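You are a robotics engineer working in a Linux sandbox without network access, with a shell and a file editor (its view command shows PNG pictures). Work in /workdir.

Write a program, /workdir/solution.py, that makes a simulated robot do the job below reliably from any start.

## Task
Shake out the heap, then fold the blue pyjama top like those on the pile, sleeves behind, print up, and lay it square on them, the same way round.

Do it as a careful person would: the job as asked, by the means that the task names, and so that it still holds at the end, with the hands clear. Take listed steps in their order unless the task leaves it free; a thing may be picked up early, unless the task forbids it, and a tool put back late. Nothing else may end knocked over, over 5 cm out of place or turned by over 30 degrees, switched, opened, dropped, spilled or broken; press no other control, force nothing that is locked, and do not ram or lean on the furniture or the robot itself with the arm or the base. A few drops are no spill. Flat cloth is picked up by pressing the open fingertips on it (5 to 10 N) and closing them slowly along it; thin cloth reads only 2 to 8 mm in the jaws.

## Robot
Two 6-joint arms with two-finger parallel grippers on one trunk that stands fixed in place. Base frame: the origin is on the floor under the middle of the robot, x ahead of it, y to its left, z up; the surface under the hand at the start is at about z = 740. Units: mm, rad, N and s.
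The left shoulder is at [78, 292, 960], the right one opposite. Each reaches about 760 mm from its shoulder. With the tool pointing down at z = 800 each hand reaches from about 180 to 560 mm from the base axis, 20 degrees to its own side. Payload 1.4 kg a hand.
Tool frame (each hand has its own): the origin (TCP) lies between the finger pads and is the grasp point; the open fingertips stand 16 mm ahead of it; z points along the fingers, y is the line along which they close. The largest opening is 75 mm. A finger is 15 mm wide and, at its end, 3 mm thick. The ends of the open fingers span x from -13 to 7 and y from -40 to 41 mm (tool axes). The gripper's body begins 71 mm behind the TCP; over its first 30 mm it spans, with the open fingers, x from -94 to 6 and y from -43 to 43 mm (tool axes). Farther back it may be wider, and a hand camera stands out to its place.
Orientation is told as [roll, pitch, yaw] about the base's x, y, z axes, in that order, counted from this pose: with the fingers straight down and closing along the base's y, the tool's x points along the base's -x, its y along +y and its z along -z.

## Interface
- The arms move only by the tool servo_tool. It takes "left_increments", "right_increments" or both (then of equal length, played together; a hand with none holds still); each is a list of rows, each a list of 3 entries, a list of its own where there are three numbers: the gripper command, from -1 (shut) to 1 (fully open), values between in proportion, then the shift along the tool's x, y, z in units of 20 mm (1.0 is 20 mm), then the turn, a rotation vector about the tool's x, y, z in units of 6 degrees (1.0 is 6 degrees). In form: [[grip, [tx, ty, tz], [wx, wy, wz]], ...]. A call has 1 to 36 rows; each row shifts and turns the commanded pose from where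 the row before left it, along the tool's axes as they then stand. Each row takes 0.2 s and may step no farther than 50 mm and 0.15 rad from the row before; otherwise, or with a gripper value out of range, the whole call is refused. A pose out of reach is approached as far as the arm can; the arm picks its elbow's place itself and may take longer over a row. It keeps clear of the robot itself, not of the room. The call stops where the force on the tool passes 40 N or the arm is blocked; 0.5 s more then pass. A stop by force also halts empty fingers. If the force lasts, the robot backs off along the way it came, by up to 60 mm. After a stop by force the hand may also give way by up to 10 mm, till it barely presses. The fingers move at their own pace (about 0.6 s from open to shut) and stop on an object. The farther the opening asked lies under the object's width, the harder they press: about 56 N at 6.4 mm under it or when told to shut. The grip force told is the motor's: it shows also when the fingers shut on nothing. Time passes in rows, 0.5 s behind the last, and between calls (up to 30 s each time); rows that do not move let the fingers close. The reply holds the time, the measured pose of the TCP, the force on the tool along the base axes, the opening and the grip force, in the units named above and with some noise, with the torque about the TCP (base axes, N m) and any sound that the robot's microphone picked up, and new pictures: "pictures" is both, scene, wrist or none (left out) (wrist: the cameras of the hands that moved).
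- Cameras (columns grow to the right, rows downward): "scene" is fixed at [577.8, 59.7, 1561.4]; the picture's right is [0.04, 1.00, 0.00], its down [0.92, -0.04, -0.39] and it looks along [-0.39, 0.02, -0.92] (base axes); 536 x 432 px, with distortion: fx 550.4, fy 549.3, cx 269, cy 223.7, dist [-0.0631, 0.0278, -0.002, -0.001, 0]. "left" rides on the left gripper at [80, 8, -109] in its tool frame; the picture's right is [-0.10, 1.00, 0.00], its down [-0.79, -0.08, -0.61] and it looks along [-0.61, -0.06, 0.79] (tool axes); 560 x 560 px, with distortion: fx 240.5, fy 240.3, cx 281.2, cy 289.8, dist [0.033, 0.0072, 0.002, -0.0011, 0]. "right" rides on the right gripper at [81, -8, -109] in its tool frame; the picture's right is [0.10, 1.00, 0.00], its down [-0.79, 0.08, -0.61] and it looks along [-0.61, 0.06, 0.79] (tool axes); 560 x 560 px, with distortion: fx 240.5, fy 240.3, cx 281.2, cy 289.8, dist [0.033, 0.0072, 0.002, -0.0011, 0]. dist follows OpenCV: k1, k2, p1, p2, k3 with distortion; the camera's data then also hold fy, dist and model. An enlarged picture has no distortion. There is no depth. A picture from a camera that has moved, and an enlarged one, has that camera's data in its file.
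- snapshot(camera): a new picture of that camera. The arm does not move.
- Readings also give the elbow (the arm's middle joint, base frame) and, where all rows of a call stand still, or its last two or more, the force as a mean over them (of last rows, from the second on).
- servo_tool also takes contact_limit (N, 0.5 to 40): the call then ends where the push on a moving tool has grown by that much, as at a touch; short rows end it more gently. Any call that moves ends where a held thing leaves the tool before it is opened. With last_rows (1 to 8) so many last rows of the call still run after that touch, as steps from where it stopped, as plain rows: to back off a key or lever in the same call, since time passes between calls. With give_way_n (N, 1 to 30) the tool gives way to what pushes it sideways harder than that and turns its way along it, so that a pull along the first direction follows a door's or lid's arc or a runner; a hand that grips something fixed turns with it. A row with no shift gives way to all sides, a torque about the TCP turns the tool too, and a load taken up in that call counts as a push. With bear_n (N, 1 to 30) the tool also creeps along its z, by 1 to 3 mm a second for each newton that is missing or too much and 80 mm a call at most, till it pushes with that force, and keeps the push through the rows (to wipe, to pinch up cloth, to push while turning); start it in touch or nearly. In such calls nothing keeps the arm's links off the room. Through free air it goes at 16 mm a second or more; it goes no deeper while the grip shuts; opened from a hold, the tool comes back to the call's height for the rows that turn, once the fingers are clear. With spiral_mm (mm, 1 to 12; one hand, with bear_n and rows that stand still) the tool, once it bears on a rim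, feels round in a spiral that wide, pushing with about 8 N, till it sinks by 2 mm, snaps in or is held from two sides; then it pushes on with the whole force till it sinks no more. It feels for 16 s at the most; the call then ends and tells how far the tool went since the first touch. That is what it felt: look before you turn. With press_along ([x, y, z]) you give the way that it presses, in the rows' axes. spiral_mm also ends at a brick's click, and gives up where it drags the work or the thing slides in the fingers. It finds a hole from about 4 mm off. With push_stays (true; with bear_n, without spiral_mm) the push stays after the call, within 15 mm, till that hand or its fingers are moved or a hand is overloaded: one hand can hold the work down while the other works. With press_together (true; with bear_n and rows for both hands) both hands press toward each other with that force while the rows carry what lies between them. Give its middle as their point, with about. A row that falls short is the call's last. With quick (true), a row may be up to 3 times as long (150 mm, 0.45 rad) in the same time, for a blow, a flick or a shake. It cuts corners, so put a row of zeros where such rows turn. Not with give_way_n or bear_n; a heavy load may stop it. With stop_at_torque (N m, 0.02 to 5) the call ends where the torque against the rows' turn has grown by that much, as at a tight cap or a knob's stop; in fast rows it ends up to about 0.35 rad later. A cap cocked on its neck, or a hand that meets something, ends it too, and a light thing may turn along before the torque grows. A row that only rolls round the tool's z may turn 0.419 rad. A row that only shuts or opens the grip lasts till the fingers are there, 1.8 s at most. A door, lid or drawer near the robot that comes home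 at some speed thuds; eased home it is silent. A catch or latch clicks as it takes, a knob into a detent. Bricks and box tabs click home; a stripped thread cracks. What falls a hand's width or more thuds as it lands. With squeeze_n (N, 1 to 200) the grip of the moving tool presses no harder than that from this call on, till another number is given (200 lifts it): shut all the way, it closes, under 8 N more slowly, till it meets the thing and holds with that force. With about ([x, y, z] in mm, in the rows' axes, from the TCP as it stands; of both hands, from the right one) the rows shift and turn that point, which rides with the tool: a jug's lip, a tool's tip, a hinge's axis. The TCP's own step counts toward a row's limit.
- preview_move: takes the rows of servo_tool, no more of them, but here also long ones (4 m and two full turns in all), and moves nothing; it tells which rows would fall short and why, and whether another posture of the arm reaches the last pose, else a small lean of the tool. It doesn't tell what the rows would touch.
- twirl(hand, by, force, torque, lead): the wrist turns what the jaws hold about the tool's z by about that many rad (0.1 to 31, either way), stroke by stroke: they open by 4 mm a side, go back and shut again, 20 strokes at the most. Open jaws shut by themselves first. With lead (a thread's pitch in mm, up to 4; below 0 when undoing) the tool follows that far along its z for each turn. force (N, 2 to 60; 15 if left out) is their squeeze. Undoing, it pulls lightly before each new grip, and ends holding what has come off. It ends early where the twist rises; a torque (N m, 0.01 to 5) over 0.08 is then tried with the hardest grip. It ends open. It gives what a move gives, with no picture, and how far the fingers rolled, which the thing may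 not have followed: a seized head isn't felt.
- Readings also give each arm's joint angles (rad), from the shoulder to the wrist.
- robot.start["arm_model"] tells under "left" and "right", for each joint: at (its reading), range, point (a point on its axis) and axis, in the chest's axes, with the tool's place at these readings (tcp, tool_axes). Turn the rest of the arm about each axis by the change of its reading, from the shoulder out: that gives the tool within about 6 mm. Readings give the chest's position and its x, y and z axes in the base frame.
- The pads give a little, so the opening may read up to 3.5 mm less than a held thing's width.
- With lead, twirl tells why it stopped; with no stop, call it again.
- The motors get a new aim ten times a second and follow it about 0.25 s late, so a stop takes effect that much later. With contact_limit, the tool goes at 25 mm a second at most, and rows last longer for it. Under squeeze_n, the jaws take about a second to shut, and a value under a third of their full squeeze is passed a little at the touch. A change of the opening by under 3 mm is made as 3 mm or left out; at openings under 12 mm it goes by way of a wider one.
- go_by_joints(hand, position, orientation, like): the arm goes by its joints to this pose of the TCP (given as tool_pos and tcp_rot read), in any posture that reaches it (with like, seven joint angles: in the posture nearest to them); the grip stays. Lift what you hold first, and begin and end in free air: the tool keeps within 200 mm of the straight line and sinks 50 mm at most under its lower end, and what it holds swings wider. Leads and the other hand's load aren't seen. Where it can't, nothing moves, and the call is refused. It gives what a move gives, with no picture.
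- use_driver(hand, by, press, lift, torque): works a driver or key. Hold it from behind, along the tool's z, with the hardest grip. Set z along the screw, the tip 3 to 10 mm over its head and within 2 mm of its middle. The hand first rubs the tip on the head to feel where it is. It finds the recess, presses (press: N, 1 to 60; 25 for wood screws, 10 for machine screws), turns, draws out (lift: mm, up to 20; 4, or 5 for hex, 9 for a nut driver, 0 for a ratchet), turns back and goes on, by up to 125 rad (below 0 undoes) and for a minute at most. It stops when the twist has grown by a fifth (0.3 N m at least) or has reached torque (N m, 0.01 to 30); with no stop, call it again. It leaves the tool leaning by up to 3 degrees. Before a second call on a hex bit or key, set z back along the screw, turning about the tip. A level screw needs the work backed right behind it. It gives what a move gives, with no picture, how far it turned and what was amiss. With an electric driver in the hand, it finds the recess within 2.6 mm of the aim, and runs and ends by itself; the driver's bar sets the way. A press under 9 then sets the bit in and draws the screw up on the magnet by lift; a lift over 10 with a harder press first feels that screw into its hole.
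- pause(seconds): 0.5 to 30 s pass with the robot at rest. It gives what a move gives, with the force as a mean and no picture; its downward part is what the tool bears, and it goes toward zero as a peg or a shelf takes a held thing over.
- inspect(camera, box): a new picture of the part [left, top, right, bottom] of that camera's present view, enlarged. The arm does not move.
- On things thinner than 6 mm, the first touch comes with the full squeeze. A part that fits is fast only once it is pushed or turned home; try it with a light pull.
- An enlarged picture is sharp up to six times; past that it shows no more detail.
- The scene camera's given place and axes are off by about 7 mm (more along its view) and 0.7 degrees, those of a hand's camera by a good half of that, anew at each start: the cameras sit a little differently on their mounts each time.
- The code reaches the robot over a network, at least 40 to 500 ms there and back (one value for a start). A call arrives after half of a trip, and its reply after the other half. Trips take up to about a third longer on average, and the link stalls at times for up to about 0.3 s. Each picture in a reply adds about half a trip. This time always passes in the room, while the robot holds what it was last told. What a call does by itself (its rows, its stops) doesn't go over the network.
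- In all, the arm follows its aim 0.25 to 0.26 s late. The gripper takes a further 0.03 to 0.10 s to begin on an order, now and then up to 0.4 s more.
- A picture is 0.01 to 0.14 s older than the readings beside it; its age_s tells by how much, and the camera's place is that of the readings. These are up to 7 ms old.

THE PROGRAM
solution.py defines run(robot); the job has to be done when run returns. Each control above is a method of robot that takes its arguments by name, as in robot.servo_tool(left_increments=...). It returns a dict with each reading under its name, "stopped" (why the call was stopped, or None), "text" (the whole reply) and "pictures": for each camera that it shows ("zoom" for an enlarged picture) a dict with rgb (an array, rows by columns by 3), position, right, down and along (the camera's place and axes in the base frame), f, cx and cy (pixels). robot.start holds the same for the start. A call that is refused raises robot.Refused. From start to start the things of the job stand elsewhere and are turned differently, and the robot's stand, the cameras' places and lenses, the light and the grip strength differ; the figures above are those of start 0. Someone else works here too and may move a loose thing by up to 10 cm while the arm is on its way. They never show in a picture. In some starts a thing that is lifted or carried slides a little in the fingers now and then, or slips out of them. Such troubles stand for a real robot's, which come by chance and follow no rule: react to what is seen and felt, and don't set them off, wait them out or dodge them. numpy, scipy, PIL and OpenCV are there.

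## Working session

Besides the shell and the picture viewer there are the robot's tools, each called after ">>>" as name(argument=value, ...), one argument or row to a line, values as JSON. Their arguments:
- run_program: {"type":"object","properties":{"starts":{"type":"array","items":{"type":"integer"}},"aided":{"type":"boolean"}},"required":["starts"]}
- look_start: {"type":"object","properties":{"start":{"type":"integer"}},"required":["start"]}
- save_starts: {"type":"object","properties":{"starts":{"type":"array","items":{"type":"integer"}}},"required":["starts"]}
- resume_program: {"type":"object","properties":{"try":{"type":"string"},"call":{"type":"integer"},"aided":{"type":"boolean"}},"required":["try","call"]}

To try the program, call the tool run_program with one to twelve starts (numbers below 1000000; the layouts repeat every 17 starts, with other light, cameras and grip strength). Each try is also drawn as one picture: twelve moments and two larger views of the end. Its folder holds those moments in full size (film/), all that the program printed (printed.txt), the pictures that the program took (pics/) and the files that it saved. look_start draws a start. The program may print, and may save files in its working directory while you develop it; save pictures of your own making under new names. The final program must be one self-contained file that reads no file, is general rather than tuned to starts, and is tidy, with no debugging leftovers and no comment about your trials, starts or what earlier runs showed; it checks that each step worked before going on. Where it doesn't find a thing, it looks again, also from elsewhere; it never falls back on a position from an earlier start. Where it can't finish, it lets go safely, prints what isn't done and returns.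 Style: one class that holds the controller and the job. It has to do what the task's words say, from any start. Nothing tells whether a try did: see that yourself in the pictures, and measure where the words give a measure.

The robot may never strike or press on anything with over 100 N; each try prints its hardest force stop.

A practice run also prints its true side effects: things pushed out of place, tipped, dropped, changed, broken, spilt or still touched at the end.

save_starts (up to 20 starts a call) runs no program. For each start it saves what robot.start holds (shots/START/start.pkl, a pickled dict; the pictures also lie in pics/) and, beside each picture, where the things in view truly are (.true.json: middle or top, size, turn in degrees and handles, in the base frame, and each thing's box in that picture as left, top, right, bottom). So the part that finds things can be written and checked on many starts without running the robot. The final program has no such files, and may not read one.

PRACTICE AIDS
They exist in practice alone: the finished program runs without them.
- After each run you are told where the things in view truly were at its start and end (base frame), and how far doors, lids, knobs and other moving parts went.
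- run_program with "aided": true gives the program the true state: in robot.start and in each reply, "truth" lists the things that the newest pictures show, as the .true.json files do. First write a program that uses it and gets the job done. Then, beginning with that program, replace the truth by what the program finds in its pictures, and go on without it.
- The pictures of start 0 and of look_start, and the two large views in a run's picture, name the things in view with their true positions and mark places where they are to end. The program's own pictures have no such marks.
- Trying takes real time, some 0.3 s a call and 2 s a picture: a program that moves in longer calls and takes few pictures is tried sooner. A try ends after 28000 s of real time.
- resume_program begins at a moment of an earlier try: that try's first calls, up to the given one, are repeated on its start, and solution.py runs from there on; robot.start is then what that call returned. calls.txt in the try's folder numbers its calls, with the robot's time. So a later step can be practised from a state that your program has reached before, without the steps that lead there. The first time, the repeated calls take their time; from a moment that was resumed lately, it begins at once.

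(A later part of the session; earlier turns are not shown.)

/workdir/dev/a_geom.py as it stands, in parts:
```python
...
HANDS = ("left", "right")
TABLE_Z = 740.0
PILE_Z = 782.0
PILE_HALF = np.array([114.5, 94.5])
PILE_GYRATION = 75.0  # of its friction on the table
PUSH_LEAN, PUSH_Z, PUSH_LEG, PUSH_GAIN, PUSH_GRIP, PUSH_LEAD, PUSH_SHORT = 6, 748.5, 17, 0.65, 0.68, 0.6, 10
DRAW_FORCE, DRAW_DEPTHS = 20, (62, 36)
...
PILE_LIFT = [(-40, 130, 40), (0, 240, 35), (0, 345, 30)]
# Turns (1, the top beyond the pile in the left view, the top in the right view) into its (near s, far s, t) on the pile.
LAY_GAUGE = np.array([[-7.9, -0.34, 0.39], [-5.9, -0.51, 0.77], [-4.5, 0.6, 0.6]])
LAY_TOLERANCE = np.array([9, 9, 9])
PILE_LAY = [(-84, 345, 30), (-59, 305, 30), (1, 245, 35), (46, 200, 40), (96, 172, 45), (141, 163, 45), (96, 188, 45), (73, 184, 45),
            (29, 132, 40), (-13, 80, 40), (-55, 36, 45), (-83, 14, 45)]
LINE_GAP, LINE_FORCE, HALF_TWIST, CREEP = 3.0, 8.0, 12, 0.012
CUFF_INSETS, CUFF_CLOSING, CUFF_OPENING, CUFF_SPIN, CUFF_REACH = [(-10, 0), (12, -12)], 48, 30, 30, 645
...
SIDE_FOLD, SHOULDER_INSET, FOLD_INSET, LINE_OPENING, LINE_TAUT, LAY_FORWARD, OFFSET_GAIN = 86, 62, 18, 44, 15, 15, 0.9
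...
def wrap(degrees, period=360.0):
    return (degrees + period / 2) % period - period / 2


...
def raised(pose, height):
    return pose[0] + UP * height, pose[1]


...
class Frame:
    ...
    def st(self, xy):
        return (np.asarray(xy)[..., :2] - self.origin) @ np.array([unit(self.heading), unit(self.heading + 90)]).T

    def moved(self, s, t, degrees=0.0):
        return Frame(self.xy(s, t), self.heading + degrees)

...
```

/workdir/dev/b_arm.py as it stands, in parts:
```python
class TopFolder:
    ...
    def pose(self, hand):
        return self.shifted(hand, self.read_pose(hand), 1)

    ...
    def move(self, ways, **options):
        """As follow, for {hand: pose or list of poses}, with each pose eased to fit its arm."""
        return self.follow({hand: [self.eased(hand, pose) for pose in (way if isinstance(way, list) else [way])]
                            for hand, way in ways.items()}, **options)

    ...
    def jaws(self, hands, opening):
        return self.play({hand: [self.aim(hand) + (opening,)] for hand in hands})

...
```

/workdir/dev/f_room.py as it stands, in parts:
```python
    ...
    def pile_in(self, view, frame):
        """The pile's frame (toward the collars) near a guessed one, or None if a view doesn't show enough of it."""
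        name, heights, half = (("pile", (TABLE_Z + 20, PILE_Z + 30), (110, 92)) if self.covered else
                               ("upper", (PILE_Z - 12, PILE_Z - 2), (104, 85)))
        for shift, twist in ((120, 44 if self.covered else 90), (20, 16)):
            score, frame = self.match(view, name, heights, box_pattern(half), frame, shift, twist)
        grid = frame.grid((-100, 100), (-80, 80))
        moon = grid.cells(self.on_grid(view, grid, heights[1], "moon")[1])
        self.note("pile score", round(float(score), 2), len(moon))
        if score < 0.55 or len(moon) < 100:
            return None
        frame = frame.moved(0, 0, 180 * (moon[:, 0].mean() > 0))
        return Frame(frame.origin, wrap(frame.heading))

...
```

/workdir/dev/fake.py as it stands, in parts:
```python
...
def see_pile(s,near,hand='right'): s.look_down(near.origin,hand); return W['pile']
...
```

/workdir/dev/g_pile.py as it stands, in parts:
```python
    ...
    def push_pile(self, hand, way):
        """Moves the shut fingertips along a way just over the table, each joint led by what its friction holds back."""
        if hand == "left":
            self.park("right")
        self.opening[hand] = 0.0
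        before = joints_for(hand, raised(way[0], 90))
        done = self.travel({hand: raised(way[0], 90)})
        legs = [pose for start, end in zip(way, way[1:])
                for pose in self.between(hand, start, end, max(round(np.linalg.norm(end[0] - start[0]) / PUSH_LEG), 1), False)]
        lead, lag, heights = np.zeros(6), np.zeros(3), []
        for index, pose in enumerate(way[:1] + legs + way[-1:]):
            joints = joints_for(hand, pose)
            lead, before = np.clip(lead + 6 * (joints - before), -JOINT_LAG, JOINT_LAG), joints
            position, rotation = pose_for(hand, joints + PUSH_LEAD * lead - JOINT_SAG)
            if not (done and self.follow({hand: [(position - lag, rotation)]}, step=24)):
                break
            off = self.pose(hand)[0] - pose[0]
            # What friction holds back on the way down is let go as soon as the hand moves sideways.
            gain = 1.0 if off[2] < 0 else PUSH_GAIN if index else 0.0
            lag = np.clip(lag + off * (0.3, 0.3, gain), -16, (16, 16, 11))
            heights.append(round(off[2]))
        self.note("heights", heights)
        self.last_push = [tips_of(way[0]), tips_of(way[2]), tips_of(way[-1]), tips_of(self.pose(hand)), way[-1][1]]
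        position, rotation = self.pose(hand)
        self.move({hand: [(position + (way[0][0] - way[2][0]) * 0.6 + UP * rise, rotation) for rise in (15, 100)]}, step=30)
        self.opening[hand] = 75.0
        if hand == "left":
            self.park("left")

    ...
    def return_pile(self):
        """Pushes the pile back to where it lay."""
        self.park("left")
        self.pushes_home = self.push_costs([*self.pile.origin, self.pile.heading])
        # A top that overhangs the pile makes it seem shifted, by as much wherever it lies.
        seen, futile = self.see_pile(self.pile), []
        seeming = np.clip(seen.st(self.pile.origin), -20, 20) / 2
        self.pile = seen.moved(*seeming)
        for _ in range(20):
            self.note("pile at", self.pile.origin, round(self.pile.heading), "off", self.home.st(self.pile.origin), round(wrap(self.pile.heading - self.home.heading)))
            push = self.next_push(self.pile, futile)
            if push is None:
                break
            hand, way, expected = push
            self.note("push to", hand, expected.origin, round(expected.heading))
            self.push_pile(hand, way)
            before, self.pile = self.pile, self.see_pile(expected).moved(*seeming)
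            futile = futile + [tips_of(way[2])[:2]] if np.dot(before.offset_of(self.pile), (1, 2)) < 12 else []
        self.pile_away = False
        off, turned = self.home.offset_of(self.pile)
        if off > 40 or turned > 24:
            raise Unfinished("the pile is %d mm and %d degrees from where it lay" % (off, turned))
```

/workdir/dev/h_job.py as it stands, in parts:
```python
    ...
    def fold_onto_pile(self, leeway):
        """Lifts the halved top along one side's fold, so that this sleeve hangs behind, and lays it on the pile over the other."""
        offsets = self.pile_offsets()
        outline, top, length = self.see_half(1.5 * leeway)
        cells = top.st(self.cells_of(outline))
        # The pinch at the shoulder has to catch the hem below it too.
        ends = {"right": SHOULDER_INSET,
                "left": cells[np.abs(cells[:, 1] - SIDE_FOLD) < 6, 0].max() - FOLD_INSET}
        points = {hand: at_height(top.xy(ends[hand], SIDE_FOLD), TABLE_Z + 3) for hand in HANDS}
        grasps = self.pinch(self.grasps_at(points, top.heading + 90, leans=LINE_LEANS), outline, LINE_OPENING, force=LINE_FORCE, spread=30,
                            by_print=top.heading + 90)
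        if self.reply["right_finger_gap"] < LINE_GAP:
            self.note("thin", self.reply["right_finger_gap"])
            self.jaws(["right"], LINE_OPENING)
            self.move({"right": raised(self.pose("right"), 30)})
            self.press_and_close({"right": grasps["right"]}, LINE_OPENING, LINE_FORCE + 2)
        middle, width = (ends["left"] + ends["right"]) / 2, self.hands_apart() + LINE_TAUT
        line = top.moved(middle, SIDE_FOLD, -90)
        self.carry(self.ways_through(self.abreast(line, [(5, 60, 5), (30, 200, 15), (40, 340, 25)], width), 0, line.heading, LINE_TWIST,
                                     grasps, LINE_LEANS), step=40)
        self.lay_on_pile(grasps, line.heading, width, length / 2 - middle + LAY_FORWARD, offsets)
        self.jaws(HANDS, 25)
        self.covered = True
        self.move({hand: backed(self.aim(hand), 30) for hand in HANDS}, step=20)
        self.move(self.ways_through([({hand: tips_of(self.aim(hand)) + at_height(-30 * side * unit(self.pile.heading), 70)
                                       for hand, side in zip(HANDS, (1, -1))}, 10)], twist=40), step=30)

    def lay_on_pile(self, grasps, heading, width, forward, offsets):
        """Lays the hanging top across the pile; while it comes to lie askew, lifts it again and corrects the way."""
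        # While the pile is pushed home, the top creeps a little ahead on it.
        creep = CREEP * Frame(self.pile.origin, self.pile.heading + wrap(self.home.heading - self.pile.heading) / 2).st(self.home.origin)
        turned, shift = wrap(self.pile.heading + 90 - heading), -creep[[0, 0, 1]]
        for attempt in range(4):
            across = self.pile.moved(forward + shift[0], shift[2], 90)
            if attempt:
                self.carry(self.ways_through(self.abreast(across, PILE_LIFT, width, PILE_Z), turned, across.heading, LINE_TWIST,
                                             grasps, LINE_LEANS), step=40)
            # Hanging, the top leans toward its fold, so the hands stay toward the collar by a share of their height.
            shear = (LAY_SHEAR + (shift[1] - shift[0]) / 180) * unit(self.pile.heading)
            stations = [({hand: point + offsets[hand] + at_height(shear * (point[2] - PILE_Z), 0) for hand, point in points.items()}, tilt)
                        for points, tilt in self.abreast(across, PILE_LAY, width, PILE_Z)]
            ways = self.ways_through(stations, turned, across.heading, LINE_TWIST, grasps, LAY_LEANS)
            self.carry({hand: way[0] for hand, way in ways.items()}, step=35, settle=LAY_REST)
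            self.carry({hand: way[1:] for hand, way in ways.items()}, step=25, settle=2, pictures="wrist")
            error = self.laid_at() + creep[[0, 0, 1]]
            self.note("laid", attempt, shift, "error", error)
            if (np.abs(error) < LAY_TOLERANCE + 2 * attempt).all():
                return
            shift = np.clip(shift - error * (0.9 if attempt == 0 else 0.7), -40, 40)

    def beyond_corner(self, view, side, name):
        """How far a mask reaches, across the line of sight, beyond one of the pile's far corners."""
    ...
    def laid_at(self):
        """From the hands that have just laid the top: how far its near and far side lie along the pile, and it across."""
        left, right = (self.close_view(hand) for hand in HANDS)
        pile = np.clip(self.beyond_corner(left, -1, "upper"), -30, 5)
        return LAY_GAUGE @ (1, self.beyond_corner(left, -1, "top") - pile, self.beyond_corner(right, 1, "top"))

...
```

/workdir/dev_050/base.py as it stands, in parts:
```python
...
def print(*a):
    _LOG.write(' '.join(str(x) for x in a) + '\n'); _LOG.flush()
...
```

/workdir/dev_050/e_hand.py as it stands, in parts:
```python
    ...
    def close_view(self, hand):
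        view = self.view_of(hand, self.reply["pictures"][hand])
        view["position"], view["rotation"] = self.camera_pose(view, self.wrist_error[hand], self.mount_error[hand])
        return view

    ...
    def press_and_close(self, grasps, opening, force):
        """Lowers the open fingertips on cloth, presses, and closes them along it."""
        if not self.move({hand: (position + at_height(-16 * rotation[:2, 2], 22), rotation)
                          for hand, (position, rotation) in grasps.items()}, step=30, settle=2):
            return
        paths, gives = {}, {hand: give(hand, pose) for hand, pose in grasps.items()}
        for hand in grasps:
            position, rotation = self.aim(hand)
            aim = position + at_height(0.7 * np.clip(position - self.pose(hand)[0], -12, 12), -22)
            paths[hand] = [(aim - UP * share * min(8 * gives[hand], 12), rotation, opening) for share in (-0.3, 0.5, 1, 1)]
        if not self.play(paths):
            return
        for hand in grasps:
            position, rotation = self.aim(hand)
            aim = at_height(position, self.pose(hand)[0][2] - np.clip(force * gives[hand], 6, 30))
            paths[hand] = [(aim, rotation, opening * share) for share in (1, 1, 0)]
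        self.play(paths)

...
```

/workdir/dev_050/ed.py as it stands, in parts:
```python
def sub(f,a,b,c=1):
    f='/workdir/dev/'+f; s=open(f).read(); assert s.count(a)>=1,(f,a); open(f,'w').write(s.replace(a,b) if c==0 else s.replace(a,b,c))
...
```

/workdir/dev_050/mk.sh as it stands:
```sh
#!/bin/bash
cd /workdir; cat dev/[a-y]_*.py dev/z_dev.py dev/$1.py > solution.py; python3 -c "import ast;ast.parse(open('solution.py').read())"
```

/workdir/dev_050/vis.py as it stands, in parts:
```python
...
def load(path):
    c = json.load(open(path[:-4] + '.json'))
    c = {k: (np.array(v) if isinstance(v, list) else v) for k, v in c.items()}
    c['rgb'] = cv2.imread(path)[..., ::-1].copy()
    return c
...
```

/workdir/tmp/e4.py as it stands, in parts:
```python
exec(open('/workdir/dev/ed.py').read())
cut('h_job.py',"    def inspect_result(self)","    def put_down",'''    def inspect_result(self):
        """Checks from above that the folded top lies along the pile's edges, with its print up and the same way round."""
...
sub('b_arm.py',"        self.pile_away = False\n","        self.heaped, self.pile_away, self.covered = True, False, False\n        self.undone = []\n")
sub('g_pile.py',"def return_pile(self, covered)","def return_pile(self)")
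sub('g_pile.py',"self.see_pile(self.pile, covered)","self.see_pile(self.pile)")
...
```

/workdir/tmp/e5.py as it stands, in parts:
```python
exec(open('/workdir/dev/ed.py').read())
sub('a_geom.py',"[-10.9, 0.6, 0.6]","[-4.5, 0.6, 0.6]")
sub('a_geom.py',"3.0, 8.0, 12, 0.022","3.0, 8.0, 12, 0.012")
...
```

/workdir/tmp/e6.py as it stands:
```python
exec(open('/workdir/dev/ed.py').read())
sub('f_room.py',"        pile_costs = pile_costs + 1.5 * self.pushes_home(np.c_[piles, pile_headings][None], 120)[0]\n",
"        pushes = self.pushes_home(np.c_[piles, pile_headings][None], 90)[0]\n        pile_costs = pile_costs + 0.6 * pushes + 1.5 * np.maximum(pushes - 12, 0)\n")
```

```bash
cd /workdir; python3 tmp/sum.py 051; OMP_NUM_THREADS=1 python3 tmp/creep.py 051 | tail -20; grep -h "^laid 0" runs/051*/log.txt
```

```text
81(13) fold -105,-122 collar 100,94 near -92,-85 far 74,84 neck 92,11 top 818 hem 78,87 | off 5/3 lays 2 pushes 6
82(14) fold -104,-104 collar 110,115 near -75,-73 far 78,85 neck 91,7 top 820 hem 101,91 | off 3/-1 lays 1 pushes 9
86(1) fold -120,-127 collar 89,87 near -126,-121 far 39,4 neck 89,-65 top 829 hem 32,49 | off 10/-7 lays 4 pushes 7 thin STOP
87(2) fold -110,-94 collar 106,114 near -78,-88 far 74,77 neck 104,-10 top 823 hem 105,88 | off 20/-6 lays 1 pushes 10 STOP
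92(7) fold -124,-126 collar 72,86 near -85,-104 far 85,92 neck 82,2 top 814 hem 81,70 | off 7/1 lays 1 pushes 7
93(8) fold -99,-119 collar 108,90 near -94,-91 far 78,88 neck 97,5 top 817 hem 85,102 | off 4/-2 lays 2 pushes 9 STOP
94(9) fold -114,-125 collar 104,97 near -95,-90 far 69,84 neck 86,-3 top 820 hem 85,87 | off 99/12 lays 2 pushes 5 EXC Unfinished('the blue top is not to be seen') [('run', 15
96(11) fold -100,-120 collar 77,81 near -90,-124 far 38,72 neck 90,-15 top 851 hem -39,-49 | off 12/1 lays 3 pushes 7
97(12) fold -111,-127 collar 103,100 near -76,-91 far 59,85 neck 85,14 top 821 hem 90,103 | off 13/0 lays 1 pushes 7
101(16) fold -113,-99 collar 97,107 near -79,-97 far 80,82 neck 100,-19 top 825 hem 99,95 | off 21/1 lays 1 pushes 12 STOP
109(7) fold -111,-114 collar 102,109 near -77,-91 far 89,89 neck 90,7 top 816 hem 94,99 | off 11/5 lays 1 pushes 10
111(9) fold -109,-124 collar 95,87 near -95,-88 far 50,80 neck 89,-15 top 827 hem 69,88 | off 3/1 lays 1 pushes 5
93 creep 0.02137895706262322 res 1.085730378201524 mean [-0.4 -0.9]
laid 0 [1.  1.  6.2] error [-4.   3.4  1.3]
laid 0 [1.9 1.9 5.8] error [-4.7  3.6  6.5]
laid 0 [-2.  -2.   2.9] error [-5.2 -1.5  0.4]
laid 0 [-1.2 -1.2  4.6] error [ 1.1 10.7  2.9]
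laid 0 [-3.3 -3.3  3.5] error [-1.5  4.9  5.8]
laid 0 [1.8 1.8 8.1] error [ 2.3 17.2 13.8]
laid 0 [-2.3 -2.3  5.7] error [ 0.9  8.9 -2.4]
laid 0 [1.2 1.2 5.8] error [-8.9 -5.   2.3]
laid 0 [-0.9 -0.9  4.4] error [-9.8 -8.1  3.7]
laid 0 [-2.  -2.   2.6] error [ 5.  16.4  0.7]
laid 0 [-0.7 -0.7  4.7] error [-27.8 -36.8  22. ]
laid 0 [-2.4 -2.4  2.8] error [-4.5  0.4  7.7]
```

```bash
cd /workdir; OMP_NUM_THREADS=1 python3 - <<'E'
import pickle,glob
exec(open('/workdir/dev/off.py').read())
for d in sorted(glob.glob('runs/051_start*')):
    f=sorted(glob.glob(d+'/*_push.pkl'))[-1]
    D=pickle.load(open(f,'rb')); t=D['truth']
    if d.endswith('81'): print(t)
    print(d[-3:], {k:v for k,v in t['blue'].items() if k in ('size','yaw','top_z','centre')}, t['orange']['centre'], t['orange']['yaw'])
E
grep -h RESULT runs/051*/log.txt
```

```text
101 {'centre': [-13.0, -616.0, 795.0], 'top_z': 825.0} [-6.0, -618.0, 771.0] -128.0
109 {'centre': [38.0, -581.0, 794.0], 'top_z': 816.0} [50.0, -589.0, 771.0] -98.0
111 {'centre': [776.0, -260.0, 796.0], 'top_z': 827.0} [775.0, -239.0, 771.0] -41.0
{'blue': {'name': 'blue pyjama top', 'centre': [484.0, -626.0, 794.0], 'corners': [[440.0, -744.0, 794.0], [623.0, -651.0, 792.0], [546.0, -500.0, 782.0], [354.0, -601.0, 800.0]], 'top_z': 818.0, 'own_corners': [[565.0, -579.0, 785.0], [587.0, -605.0, 783.0], [511.0, -582.0, 790.0], [503.0, -673.0, 782.0]], 'lies_open': 0.28, 'neck': [575.0, -567.0, 788.0]}, 'orange': {'name': 'folded orange pyjama top', 'centre': [496.0, -616.0, 771.0], 'size': [189.0, 229.0, 21.0], 'yaw': -65.0, 'tilt': 0, 'foot_top_z': [761.0, 782.0]}, 'green': {'name': 'folded green pyjama top', 'centre': [498.0, -611.0, 750.0], 'size': [189.0, 229.0, 21.0], 'yaw': -73.0, 'tilt': 0, 'foot_top_z': [738.0, 762.0]}}
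t81 {'centre': [484.0, -626.0, 794.0], 'top_z': 818.0} [496.0, -616.0, 771.0] -65.0
t82 {'centre': [472.0, -669.0, 795.0], 'top_z': 820.0} [479.0, -673.0, 771.0] -115.0
t86 {'centre': [-122.0, -858.0, 785.0], 'top_z': 829.0} [-72.0, -827.0, 771.0] -114.0
t87 {'centre': [56.0, -609.0, 794.0], 'top_z': 823.0} [58.0, -610.0, 771.0] -168.0
t92 {'centre': [35.0, -570.0, 793.0], 'top_z': 814.0} [58.0, -573.0, 771.0] -102.0
t93 {'centre': [482.0, -584.0, 793.0], 'top_z': 817.0} [487.0, -572.0, 771.0] -66.0
t94 {'centre': [670.0, -248.0, 794.0], 'top_z': 820.0} [673.0, -231.0, 771.0] -30.0
t96 {'centre': [423.0, -636.0, 801.0], 'top_z': 851.0} [446.0, -602.0, 771.0] -62.0
t97 {'centre': [480.0, -557.0, 796.0], 'top_z': 821.0} [491.0, -560.0, 771.0] -106.0
RESULT [-106.  -92.] [110. 100.] area 36992
RESULT [-102.  -90.] [118. 102.] area 37600
RESULT [-116. -108.] [102.  98.] area 37264
RESULT [-112.  -86.] [108. 100.] area 36216
RESULT [-114.  -90.] [106. 100.] area 37320
RESULT [-132. -126.] [106.  62.] area 38024
RESULT [-104.  -86.] [114.  98.] area 37112
RESULT [-106.  -94.] [108. 100.] area 37988
RESULT [-106.  -92.] [122.  98.] area 38104
RESULT [-110.  -92.] [102.  96.] area 36956
RESULT [-120. -106.] [108.  80.] area 34980
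RESULT [-116.  -90.] [106.  90.] area 34572
```

```bash
cd /workdir; cp -r dev dev_051; cat dev/ed.py; python3 - <<'E'
exec(open('/workdir/dev/ed.py').read())
sub('a_geom.py','''# Turns (1, the top beyond the pile in the left view, the top in the right view) into its (near s, far s, t) on the pile.
LAY_GAUGE = np.array([[-7.9, -0.34, 0.39], [-5.9, -0.51, 0.77], [-4.5, 0.6, 0.6]])
LAY_TOLERANCE = np.array([9, 9, 9])
PILE_LAY = [(-84, 345, 30), (-59, 305, 30), (1, 245, 35), (46, 200, 40), (96, 172, 45), (141, 163, 45), (96, 188, 45), (73, 184, 45),
            (29, 132, 40), (-13, 80, 40), (-55, 36, 45), (-83, 14, 45)]
LINE_GAP, LINE_FORCE, HALF_TWIST, CREEP = 3.0, 8.0, 12, 0.012''','''# Turns (1, the top beyond the pile in the left view, the top in the right view) into the s of its two sides on the pile.
LAY_GAUGE = np.array([[-7.9, -0.34, 0.39], [-5.9, -0.51, 0.77]])
LAY_TOLERANCE = 10
PILE_LAY = [(-82, 345, 30), (-57, 305, 30), (3, 245, 35), (48, 200, 40), (98, 172, 45), (143, 163, 45), (98, 188, 45), (75, 184, 45),
            (31, 132, 40), (-11, 80, 40), (-53, 36, 45), (-81, 14, 45)]
LINE_GAP, LINE_FORCE, HALF_TWIST, CREEP = 3.25, 8.0, 12, 0.02''')
sub('e_hand.py','np.clip(force * gives[hand], 6, 30))','max(force * min(gives[hand], 5), 6))')
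sub('h_job.py','''        if self.reply["right_finger_gap"] < LINE_GAP:
            self.note("thin", self.reply["right_finger_gap"])
            self.jaws(["right"], LINE_OPENING)
            self.move({"right": raised(self.pose("right"), 30)})
            self.press_and_close({"right": grasps["right"]}, LINE_OPENING, LINE_FORCE + 2)
''','''        for opening in (LINE_OPENING, LINE_OPENING + 8):
            if self.reply["right_finger_gap"] < LINE_GAP:
                self.note("thin", self.reply["right_finger_gap"])
                self.jaws(["right"], opening)
                self.move({"right": raised(self.pose("right"), 30)})
                self.press_and_close({"right": grasps["right"]}, opening, LINE_FORCE + 2)
''')
sub('h_job.py','''        turned, shift = wrap(self.pile.heading + 90 - heading), -creep[[0, 0, 1]]
        for attempt in range(4):
            across = self.pile.moved(forward + shift[0], shift[2], 90)''','''        turned, shift = wrap(self.pile.heading + 90 - heading), np.zeros(2)
        for attempt in range(4):
            across = self.pile.moved(forward + shift[0] - creep[0], -creep[1], 90)''')
sub('h_job.py','''            error = self.laid_at() + creep[[0, 0, 1]]
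            self.note("laid", attempt, shift, "error", error)
            if (np.abs(error) < LAY_TOLERANCE + 2 * attempt).all():''','''            error = self.laid_at() + creep[0]
            self.note("laid", attempt, shift, "error", error)
            if np.abs(error).max() < LAY_TOLERANCE + 2 * attempt:''')
sub('h_job.py','''        """From the hands that have just laid the top: how far its near and far side lie along the pile, and it across."""
        left, right = (self.close_view(hand) for hand in HANDS)
        pile = np.clip(self.beyond_corner(left, -1, "upper"), -30, 5)
        return LAY_GAUGE @ (1, self.beyond_corner(left, -1, "top") - pile, self.beyond_corner(right, 1, "top"))''','''        """From the hands that have just laid the top: how far its near and its far side lie off along the pile."""
        left, right = (self.close_view(hand) for hand in HANDS)
        at_fold = self.beyond_corner(left, -1, "top") - np.clip(self.beyond_corner(left, -1, "upper"), -30, 5)
        # A camera that isn't beyond the collar's edge sees the near corner in the far one's place.
        at_collar = self.beyond_corner(right, 1, "top") if self.pile.st(right["position"])[0] > PILE_HALF[0] else 20 - 0.7 * at_fold
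        return LAY_GAUGE @ (1, at_fold, at_collar)''')
sub('f_room.py','''        name, heights, half = (("pile", (TABLE_Z + 20, PILE_Z + 30), (110, 92)) if self.covered else
                               ("upper", (PILE_Z - 12, PILE_Z - 2), (104, 85)))''','''        name, heights, half, least = (("pile", (TABLE_Z + 15, PILE_Z + 26), (110, 92), 0.42) if self.covered else
                                      ("upper", (PILE_Z - 12, PILE_Z - 2), (104, 85), 0.55))''')
sub('f_room.py','if score < 0.55 or len(moon) < 100:','if score < least or len(moon) < 100:')
sub('g_pile.py','gain = 1.0 if off[2] < 0 else PUSH_GAIN if index else 0.0','gain = 1.0 if off[2] < 0 else min(0.15 * index, PUSH_GAIN)')
sub('a_geom.py','6, 748.5, 17, 0.65','6, 749.0, 17, 0.6')
E
grep -n "seeming" dev/g_pile.py; cat tmp/cov3.py
```

```text
def sub(f,a,b,c=1):
    f='/workdir/dev/'+f; s=open(f).read(); assert s.count(a)>=1,(f,a); open(f,'w').write(s.replace(a,b) if c==0 else s.replace(a,b,c))
def cut(f,a,b,new):
    f='/workdir/dev/'+f; s=open(f).read(); i=s.index(a); j=s.index(b,i) if b else len(s); open(f,'w').write(s[:i]+new+s[j:])
209:        seeming = np.clip(seen.st(self.pile.origin), -20, 20) / 2
210:        self.pile = seen.moved(*seeming)
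219:            before, self.pile = self.pile, self.see_pile(expected).moved(*seeming)
exec(open('/workdir/dev/off.py').read())
R=pickle.load(open('tmp/cov0.pkl','rb'))+pickle.load(open('tmp/cov1.pkl','rb')); rms=lambda x:np.sqrt((np.array(x)**2).mean(0))
for i in range(3):
    sm=np.array([r['first'][i]-r['p'] for r in R])[:,:3]; e=np.array([r['last'][i]-r['h'] for r in R])[:,:3]; sl=np.array([r['pl'][1] for r in R])
    print(i,'seem',sm.mean(0),'plain',e.mean(0),*[('x%.1f'%g,rms(e-g*sm),np.abs(e-g*sm).max(0)) for g in (0,.5,1)],'slope',(e[:,:2]*sl).sum()/(sl**2).sum(),'minscore',min(r['last'][i][3] for r in R))
E_=[]
for r in R:
    a,b=r['pf'][2],r['pl'][2]; mv=Frame(a,a[2]+wrap(b[2]-a[2])/2).st(b[:2]); E_.append((r['pl'][0]-r['pf'][0]+r['p']-r['h'])[:3]-np.r_[0.021*mv,0]); print(r['d'][5:],E_[-1],r['pl'][0][3].round(2),r['pl'][1],(r['last'][1]-r['h'])[:3])
print(rms(E_),np.mean(E_,0))
```

```bash
cd /workdir; python3 - <<'E'
exec(open('/workdir/dev/ed.py').read())
sub('g_pile.py','''        # A top that overhangs the pile makes it seem shifted, by as much wherever it lies.
        seen, futile = self.see_pile(self.pile), []
        seeming = np.clip(seen.st(self.pile.origin), -20, 20) / 2
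        self.pile = seen.moved(*seeming)
''','''        self.pile, futile = self.see_pile(self.pile), []
''')
sub('g_pile.py','self.see_pile(expected).moved(*seeming)','self.see_pile(expected)')
E
bash dev/mk.sh exp16; time OMP_NUM_THREADS=1 python3 dev/fake.py 3 | tail -3
```

```text
Not done: an edge of the top lies 125 mm from the pile's
3 t 214 gap [43.  3.] pushes 5 []
real	0m17.441s
user	0m16.603s
sys	0m0.804s
```

>>> run_program(
  starts=[103,120,128,145,102,105,106,108,113,117,124,118],
  aided=true,
)

```text
start 103: the program ran to its end; ended at 508 s after 260 calls; force stops 1, the hardest at 40 N; side effects: none; picture: runs/052_start103/film.png
truly, at the start (base frame, mm): blue pyjama top middle [393.0, -330.0, 771.0], its own corners (two of the hem, then the upper outer ends) [[326.0, -289.0, 741.0], [390.0, -325.0, 742.0], [373.0, -442.0, 741.0], [395.0, -238.0, 741.0]], the middle of its top edge [446.0, -401.0, 745.0], 21% lying open
truly, at the end (base frame, mm): blue pyjama top middle [-64.0, -837.0, 799.0], its own corners (two of the hem, then the upper outer ends) [[-89.0, -861.0, 783.0], [-38.0, -889.0, 785.0], [-56.0, -791.0, 809.0], [30.0, -881.0, 744.0]], the middle of its top edge [-15.0, -900.0, 794.0], 23% lying open
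Not done: an edge of the top lies 34 mm from the pile's; the print does not show as on the pile

start 120: the program ran to its end; ended at 449 s after 227 calls; force stops 0; side effects: none; picture: runs/052_start120/film.png
truly, at the start (base frame, mm): blue pyjama top middle [393.0, -330.0, 771.0], its own corners (two of the hem, then the upper outer ends) [[326.0, -289.0, 741.0], [390.0, -325.0, 742.0], [373.0, -442.0, 741.0], [395.0, -238.0, 741.0]], the middle of its top edge [446.0, -401.0, 745.0], 21% lying open
truly, at the end (base frame, mm): blue pyjama top middle [-100.0, -833.0, 796.0], its own corners (two of the hem, then the upper outer ends) [[-19.0, -856.0, 789.0], [-29.0, -846.0, 790.0], [-63.0, -811.0, 795.0], [-113.0, -850.0, 788.0]], the middle of its top edge [7.0, -883.0, 787.0], 29% lying open
The top lies folded on the pile.

start 128: the program ran to its end; ended at 363 s after 169 calls; force stops 0; side effects: none; picture: runs/052_start128/film.png
truly, at the start (base frame, mm): blue pyjama top middle [443.0, 264.0, 771.0], its own corners (two of the hem, then the upper outer ends) [[382.0, 216.0, 741.0], [437.0, 263.0, 742.0], [541.0, 207.0, 741.0], [357.0, 298.0, 741.0]], the middle of its top edge [528.0, 290.0, 745.0], 20% lying open; folded green pyjama top middle [769.0, -234.0, 750.0], turned -44.0 degrees; folded orange pyjama top middle [772.0, -237.0, 771.0], turned -42.0 degrees
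truly, at the end (base frame, mm): blue pyjama top middle [752.0, -263.0, 797.0], its own corners (two of the hem, then the upper outer ends) [[815.0, -182.0, 785.0], [836.0, -204.0, 783.0], [768.0, -223.0, 797.0], [772.0, -243.0, 782.0]], the middle of its top edge [812.0, -185.0, 792.0], 28% lying open
The top lies folded on the pile.

start 145: the program ran to its end; ended at 332 s after 155 calls; force stops 0; side effects: none; picture: runs/052_start145/film.png
truly, at the start (base frame, mm): blue pyjama top middle [443.0, 264.0, 771.0], its own corners (two of the hem, then the upper outer ends) [[382.0, 216.0, 741.0], [437.0, 263.0, 742.0], [541.0, 207.0, 741.0], [357.0, 298.0, 741.0]], the middle of its top edge [528.0, 290.0, 745.0], 20% lying open
truly, at the end (base frame, mm): blue pyjama top middle [758.0, -262.0, 793.0], its own corners (two of the hem, then the upper outer ends) [[780.0, -143.0, 783.0], [859.0, -195.0, 783.0], [772.0, -216.0, 783.0], [800.0, -263.0, 783.0]], the middle of its top edge [799.0, -173.0, 788.0], 28% lying open
The top lies folded on the pile.

start 102: the program ran to its end; ended at 417 s after 180 calls; force stops 0; side effects: none; picture: runs/052_start102/film.png
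truly, at the start (base frame, mm): blue pyjama top middle [461.0, 95.0, 771.0], its own corners (two of the hem, then the upper outer ends) [[383.0, 87.0, 741.0], [456.0, 97.0, 742.0], [514.0, -5.0, 741.0], [406.0, 170.0, 741.0]], the middle of its top edge [546.0, 72.0, 745.0], 20% lying open
truly, at the end (base frame, mm): blue pyjama top middle [508.0, -514.0, 795.0], its own corners (two of the hem, then the upper outer ends) [[610.0, -487.0, 788.0], [609.0, -539.0, 786.0], [561.0, -517.0, 793.0], [500.0, -554.0, 789.0]], the middle of its top edge [613.0, -503.0, 792.0], 27% lying open; folded orange pyjama top middle [521.0, -512.0, 771.0], turned -94.0 degrees
The top lies folded on the pile.

start 105: the program ran to its end; ended at 405 s after 183 calls; force stops 0; side effects: none; picture: runs/052_start105/film.png
truly, at the start (base frame, mm): blue pyjama top middle [360.0, 139.0, 771.0], its own corners (two of the hem, then the upper outer ends) [[291.0, 101.0, 741.0], [354.0, 139.0, 742.0], [447.0, 66.0, 741.0], [280.0, 186.0, 741.0]], the middle of its top edge [447.0, 151.0, 745.0], 21% lying open
truly, at the end (base frame, mm): blue pyjama top middle [368.0, -505.0, 794.0], its own corners (two of the hem, then the upper outer ends) [[464.0, -550.0, 787.0], [433.0, -572.0, 785.0], [420.0, -508.0, 789.0], [343.0, -544.0, 782.0]], the middle of its top edge [461.0, -548.0, 794.0], 28% lying open; folded orange pyjama top middle [379.0, -504.0, 771.0], turned -124.0 degrees; folded green pyjama top middle [378.0, -503.0, 750.0], turned -127.0 degrees
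The top lies folded on the pile.

start 106: the program ran to its end; ended at 351 s after 169 calls; force stops 0; side effects: none; picture: runs/052_start106/film.png
truly, at the start (base frame, mm): blue pyjama top middle [475.0, 56.0, 771.0], its own corners (two of the hem, then the upper outer ends) [[398.0, 42.0, 741.0], [470.0, 58.0, 742.0], [536.0, -40.0, 741.0], [414.0, 126.0, 741.0]], the middle of its top edge [562.0, 40.0, 745.0], 21% lying open
truly, at the end (base frame, mm): blue pyjama top middle [404.0, -579.0, 797.0], its own corners (two of the hem, then the upper outer ends) [[368.0, -633.0, 783.0], [371.0, -556.0, 795.0], [485.0, -614.0, 785.0], [421.0, -644.0, 782.0]], the middle of its top edge [519.0, -662.0, 783.0], 30% lying open
The top lies folded on the pile.

start 108: the program ran to its end; ended at 282 s after 130 calls; force stops 0; side effects: none; picture: runs/052_start108/film.png
truly, at the start (base frame, mm): blue pyjama top middle [521.0, 175.0, 771.0], its own corners (two of the hem, then the upper outer ends) [[443.0, 182.0, 741.0], [516.0, 178.0, 742.0], [553.0, 66.0, 741.0], [481.0, 259.0, 741.0]], the middle of its top edge [600.0, 136.0, 745.0], 21% lying open
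truly, at the end (base frame, mm): blue pyjama top middle [427.0, -458.0, 795.0], its own corners (two of the hem, then the upper outer ends) [[531.0, -439.0, 783.0], [535.0, -503.0, 783.0], [460.0, -434.0, 791.0], [434.0, -488.0, 786.0]], the middle of its top edge [527.0, -448.0, 797.0], 28% lying open; folded orange pyjama top middle [435.0, -458.0, 771.0], turned -87.0 degrees; folded green pyjama top middle [437.0, -462.0, 750.0], turned -97.0 degrees
The top lies folded on the pile.

start 113: the program ran to its end; ended at 426 s after 176 calls; force stops 0; side effects: none; picture: runs/052_start113/film.png
truly, at the start (base frame, mm): blue pyjama top middle [452.0, 57.0, 771.0], its own corners (two of the hem, then the upper outer ends) [[374.0, 61.0, 741.0], [447.0, 60.0, 742.0], [489.0, -50.0, 741.0], [409.0, 140.0, 741.0]], the middle of its top edge [533.0, 22.0, 745.0], 21% lying open
truly, at the end (base frame, mm): blue pyjama top middle [445.0, -627.0, 794.0], its own corners (two of the hem, then the upper outer ends) [[528.0, -574.0, 784.0], [546.0, -615.0, 783.0], [474.0, -597.0, 795.0], [470.0, -667.0, 782.0]], the middle of its top edge [529.0, -566.0, 793.0], 28% lying open
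The top lies folded on the pile.

start 117: the program ran to its end; ended at 1186 s after 526 calls; force stops 5, the hardest at 40 N; side effects: pyjama pile was pushed out of place; picture: runs/052_start117/film.png
truly, at the start (base frame, mm): blue pyjama top middle [399.0, 142.0, 771.0], its own corners (two of the hem, then the upper outer ends) [[324.0, 163.0, 741.0], [395.0, 146.0, 742.0], [411.0, 29.0, 741.0], [375.0, 232.0, 741.0]], the middle of its top edge [470.0, 90.0, 745.0], 20% lying open
truly, at the end (base frame, mm): blue pyjama top middle [469.0, 15.0, 753.0], its own corners (two of the hem, then the upper outer ends) [[602.0, 129.0, 750.0], [532.0, 94.0, 759.0], [444.0, 5.0, 741.0], [641.0, -48.0, 756.0]], the middle of its top edge [431.0, -102.0, 742.0], 48% lying open
Not done: the top is not folded on the pile: the top does not come to lie neatly

start 124: the program ran to its end; ended at 423 s after 206 calls; force stops 0; side effects: none; picture: runs/052_start124/film.png
truly, at the start (base frame, mm): blue pyjama top middle [436.0, 78.0, 771.0], its own corners (two of the hem, then the upper outer ends) [[358.0, 70.0, 741.0], [431.0, 80.0, 742.0], [488.0, -23.0, 741.0], [381.0, 153.0, 741.0]], the middle of its top edge [521.0, 55.0, 745.0], 20% lying open
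truly, at the end (base frame, mm): blue pyjama top middle [333.0, -686.0, 794.0], its own corners (two of the hem, then the upper outer ends) [[448.0, -695.0, 784.0], [403.0, -756.0, 789.0], [376.0, -683.0, 795.0], [329.0, -725.0, 782.0]], the middle of its top edge [434.0, -696.0, 791.0], 29% lying open
The top lies folded on the pile.

start 118: the program ran to its end; ended at 404 s after 211 calls; force stops 0; side effects: none; picture: runs/052_start118/film.png
truly, at the start (base frame, mm): blue pyjama top middle [383.0, -106.0, 771.0], its own corners (two of the hem, then the upper outer ends) [[341.0, -41.0, 741.0], [383.0, -101.0, 742.0], [317.0, -198.0, 741.0], [425.0, -24.0, 741.0]], the middle of its top edge [401.0, -193.0, 745.0], 20% lying open
truly, at the end (base frame, mm): blue pyjama top middle [2.0, -607.0, 794.0], its own corners (two of the hem, then the upper outer ends) [[98.0, -648.0, 783.0], [63.0, -685.0, 787.0], [42.0, -599.0, 796.0], [-8.0, -643.0, 783.0]], the middle of its top edge [81.0, -681.0, 793.0], 27% lying open
The top lies folded on the pile.
```

```bash
cd /workdir; python3 tmp/sum.py 052; OMP_NUM_THREADS=1 python3 dev/st.py 052 '*' 'hem:-1,end,push:-1' 1.8 6
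```

```text
102(0) fold -109,-121 collar 102,96 near -82,-90 far 77,87 neck 91,15 top 820 hem 87,90 | off 7/0 lays 1 pushes 6 STOP SETBACK the cloth slipped out of a hand
103(1) fold -99,-99 collar 55,143 near 33,-98 far 33,46 neck 87,-30 top 832 hem 7,62 | off 26/5 lays 4 pushes 12 missed missed STOP
105(3) fold -103,-117 collar 111,108 near -87,-87 far 72,79 neck 93,9 top 813 hem 96,83 | off 8/-3 lays 2 pushes 4 SETBACK the fold across the top is not straight
106(4) fold -90,-126 collar 103,101 near -82,-96 far 83,94 neck 115,-4 top 834 hem -31,-67 | off 1/-4 lays 3 pushes 7
108(6) fold -106,-113 collar 99,105 near -75,-94 far 81,91 neck 92,5 top 820 hem 97,98 | off 5/-1 lays 1 pushes 4
113(11) fold -105,-121 collar 110,93 near -73,-60 far 83,104 neck 90,22 top 816 hem 85,83 | off 16/0 lays 2 pushes 6 thin
117(15) | off 8/7 lays 0 pushes 17 missed missed missed missed missed missed missed missed missed missed missed STOP STOP STOP STOP STOP STOP SETBACK a pinch finds no cloth SETBACK the hem does not lie free SETBACK the fold across the top is not straight SETBACK the cloth slipped out of a hand SETBACK the cloth slipped out of a hand SETBACK a pinch finds no cloth SETBACK the hem does not lie free EXC Unfinished('the top does not come to lie neatly') [('run
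118(16) fold -103,-98 collar 97,107 near -83,-84 far 89,92 neck 103,5 top 820 hem 93,92 | off 18/-3 lays 1 pushes 11
120(1) fold -108,-103 collar 98,114 near -87,-95 far 86,63 neck 104,-16 top 827 hem 72,60 | off 12/1 lays 2 pushes 10
124(5) fold -96,-111 collar 107,109 near -81,-84 far 82,97 neck 95,20 top 814 hem 108,80 | off 8/-4 lays 1 pushes 11 thin
128(9) fold -112,-123 collar 107,94 near -85,-87 far 55,82 neck 77,6 top 828 hem 82,80 | off 12/-1 lays 1 pushes 6
145(9) fold -112,-124 collar 86,102 near -86,-101 far 68,89 neck 83,3 top 814 hem 99,94 | off 15/12 lays 1 pushes 5
```

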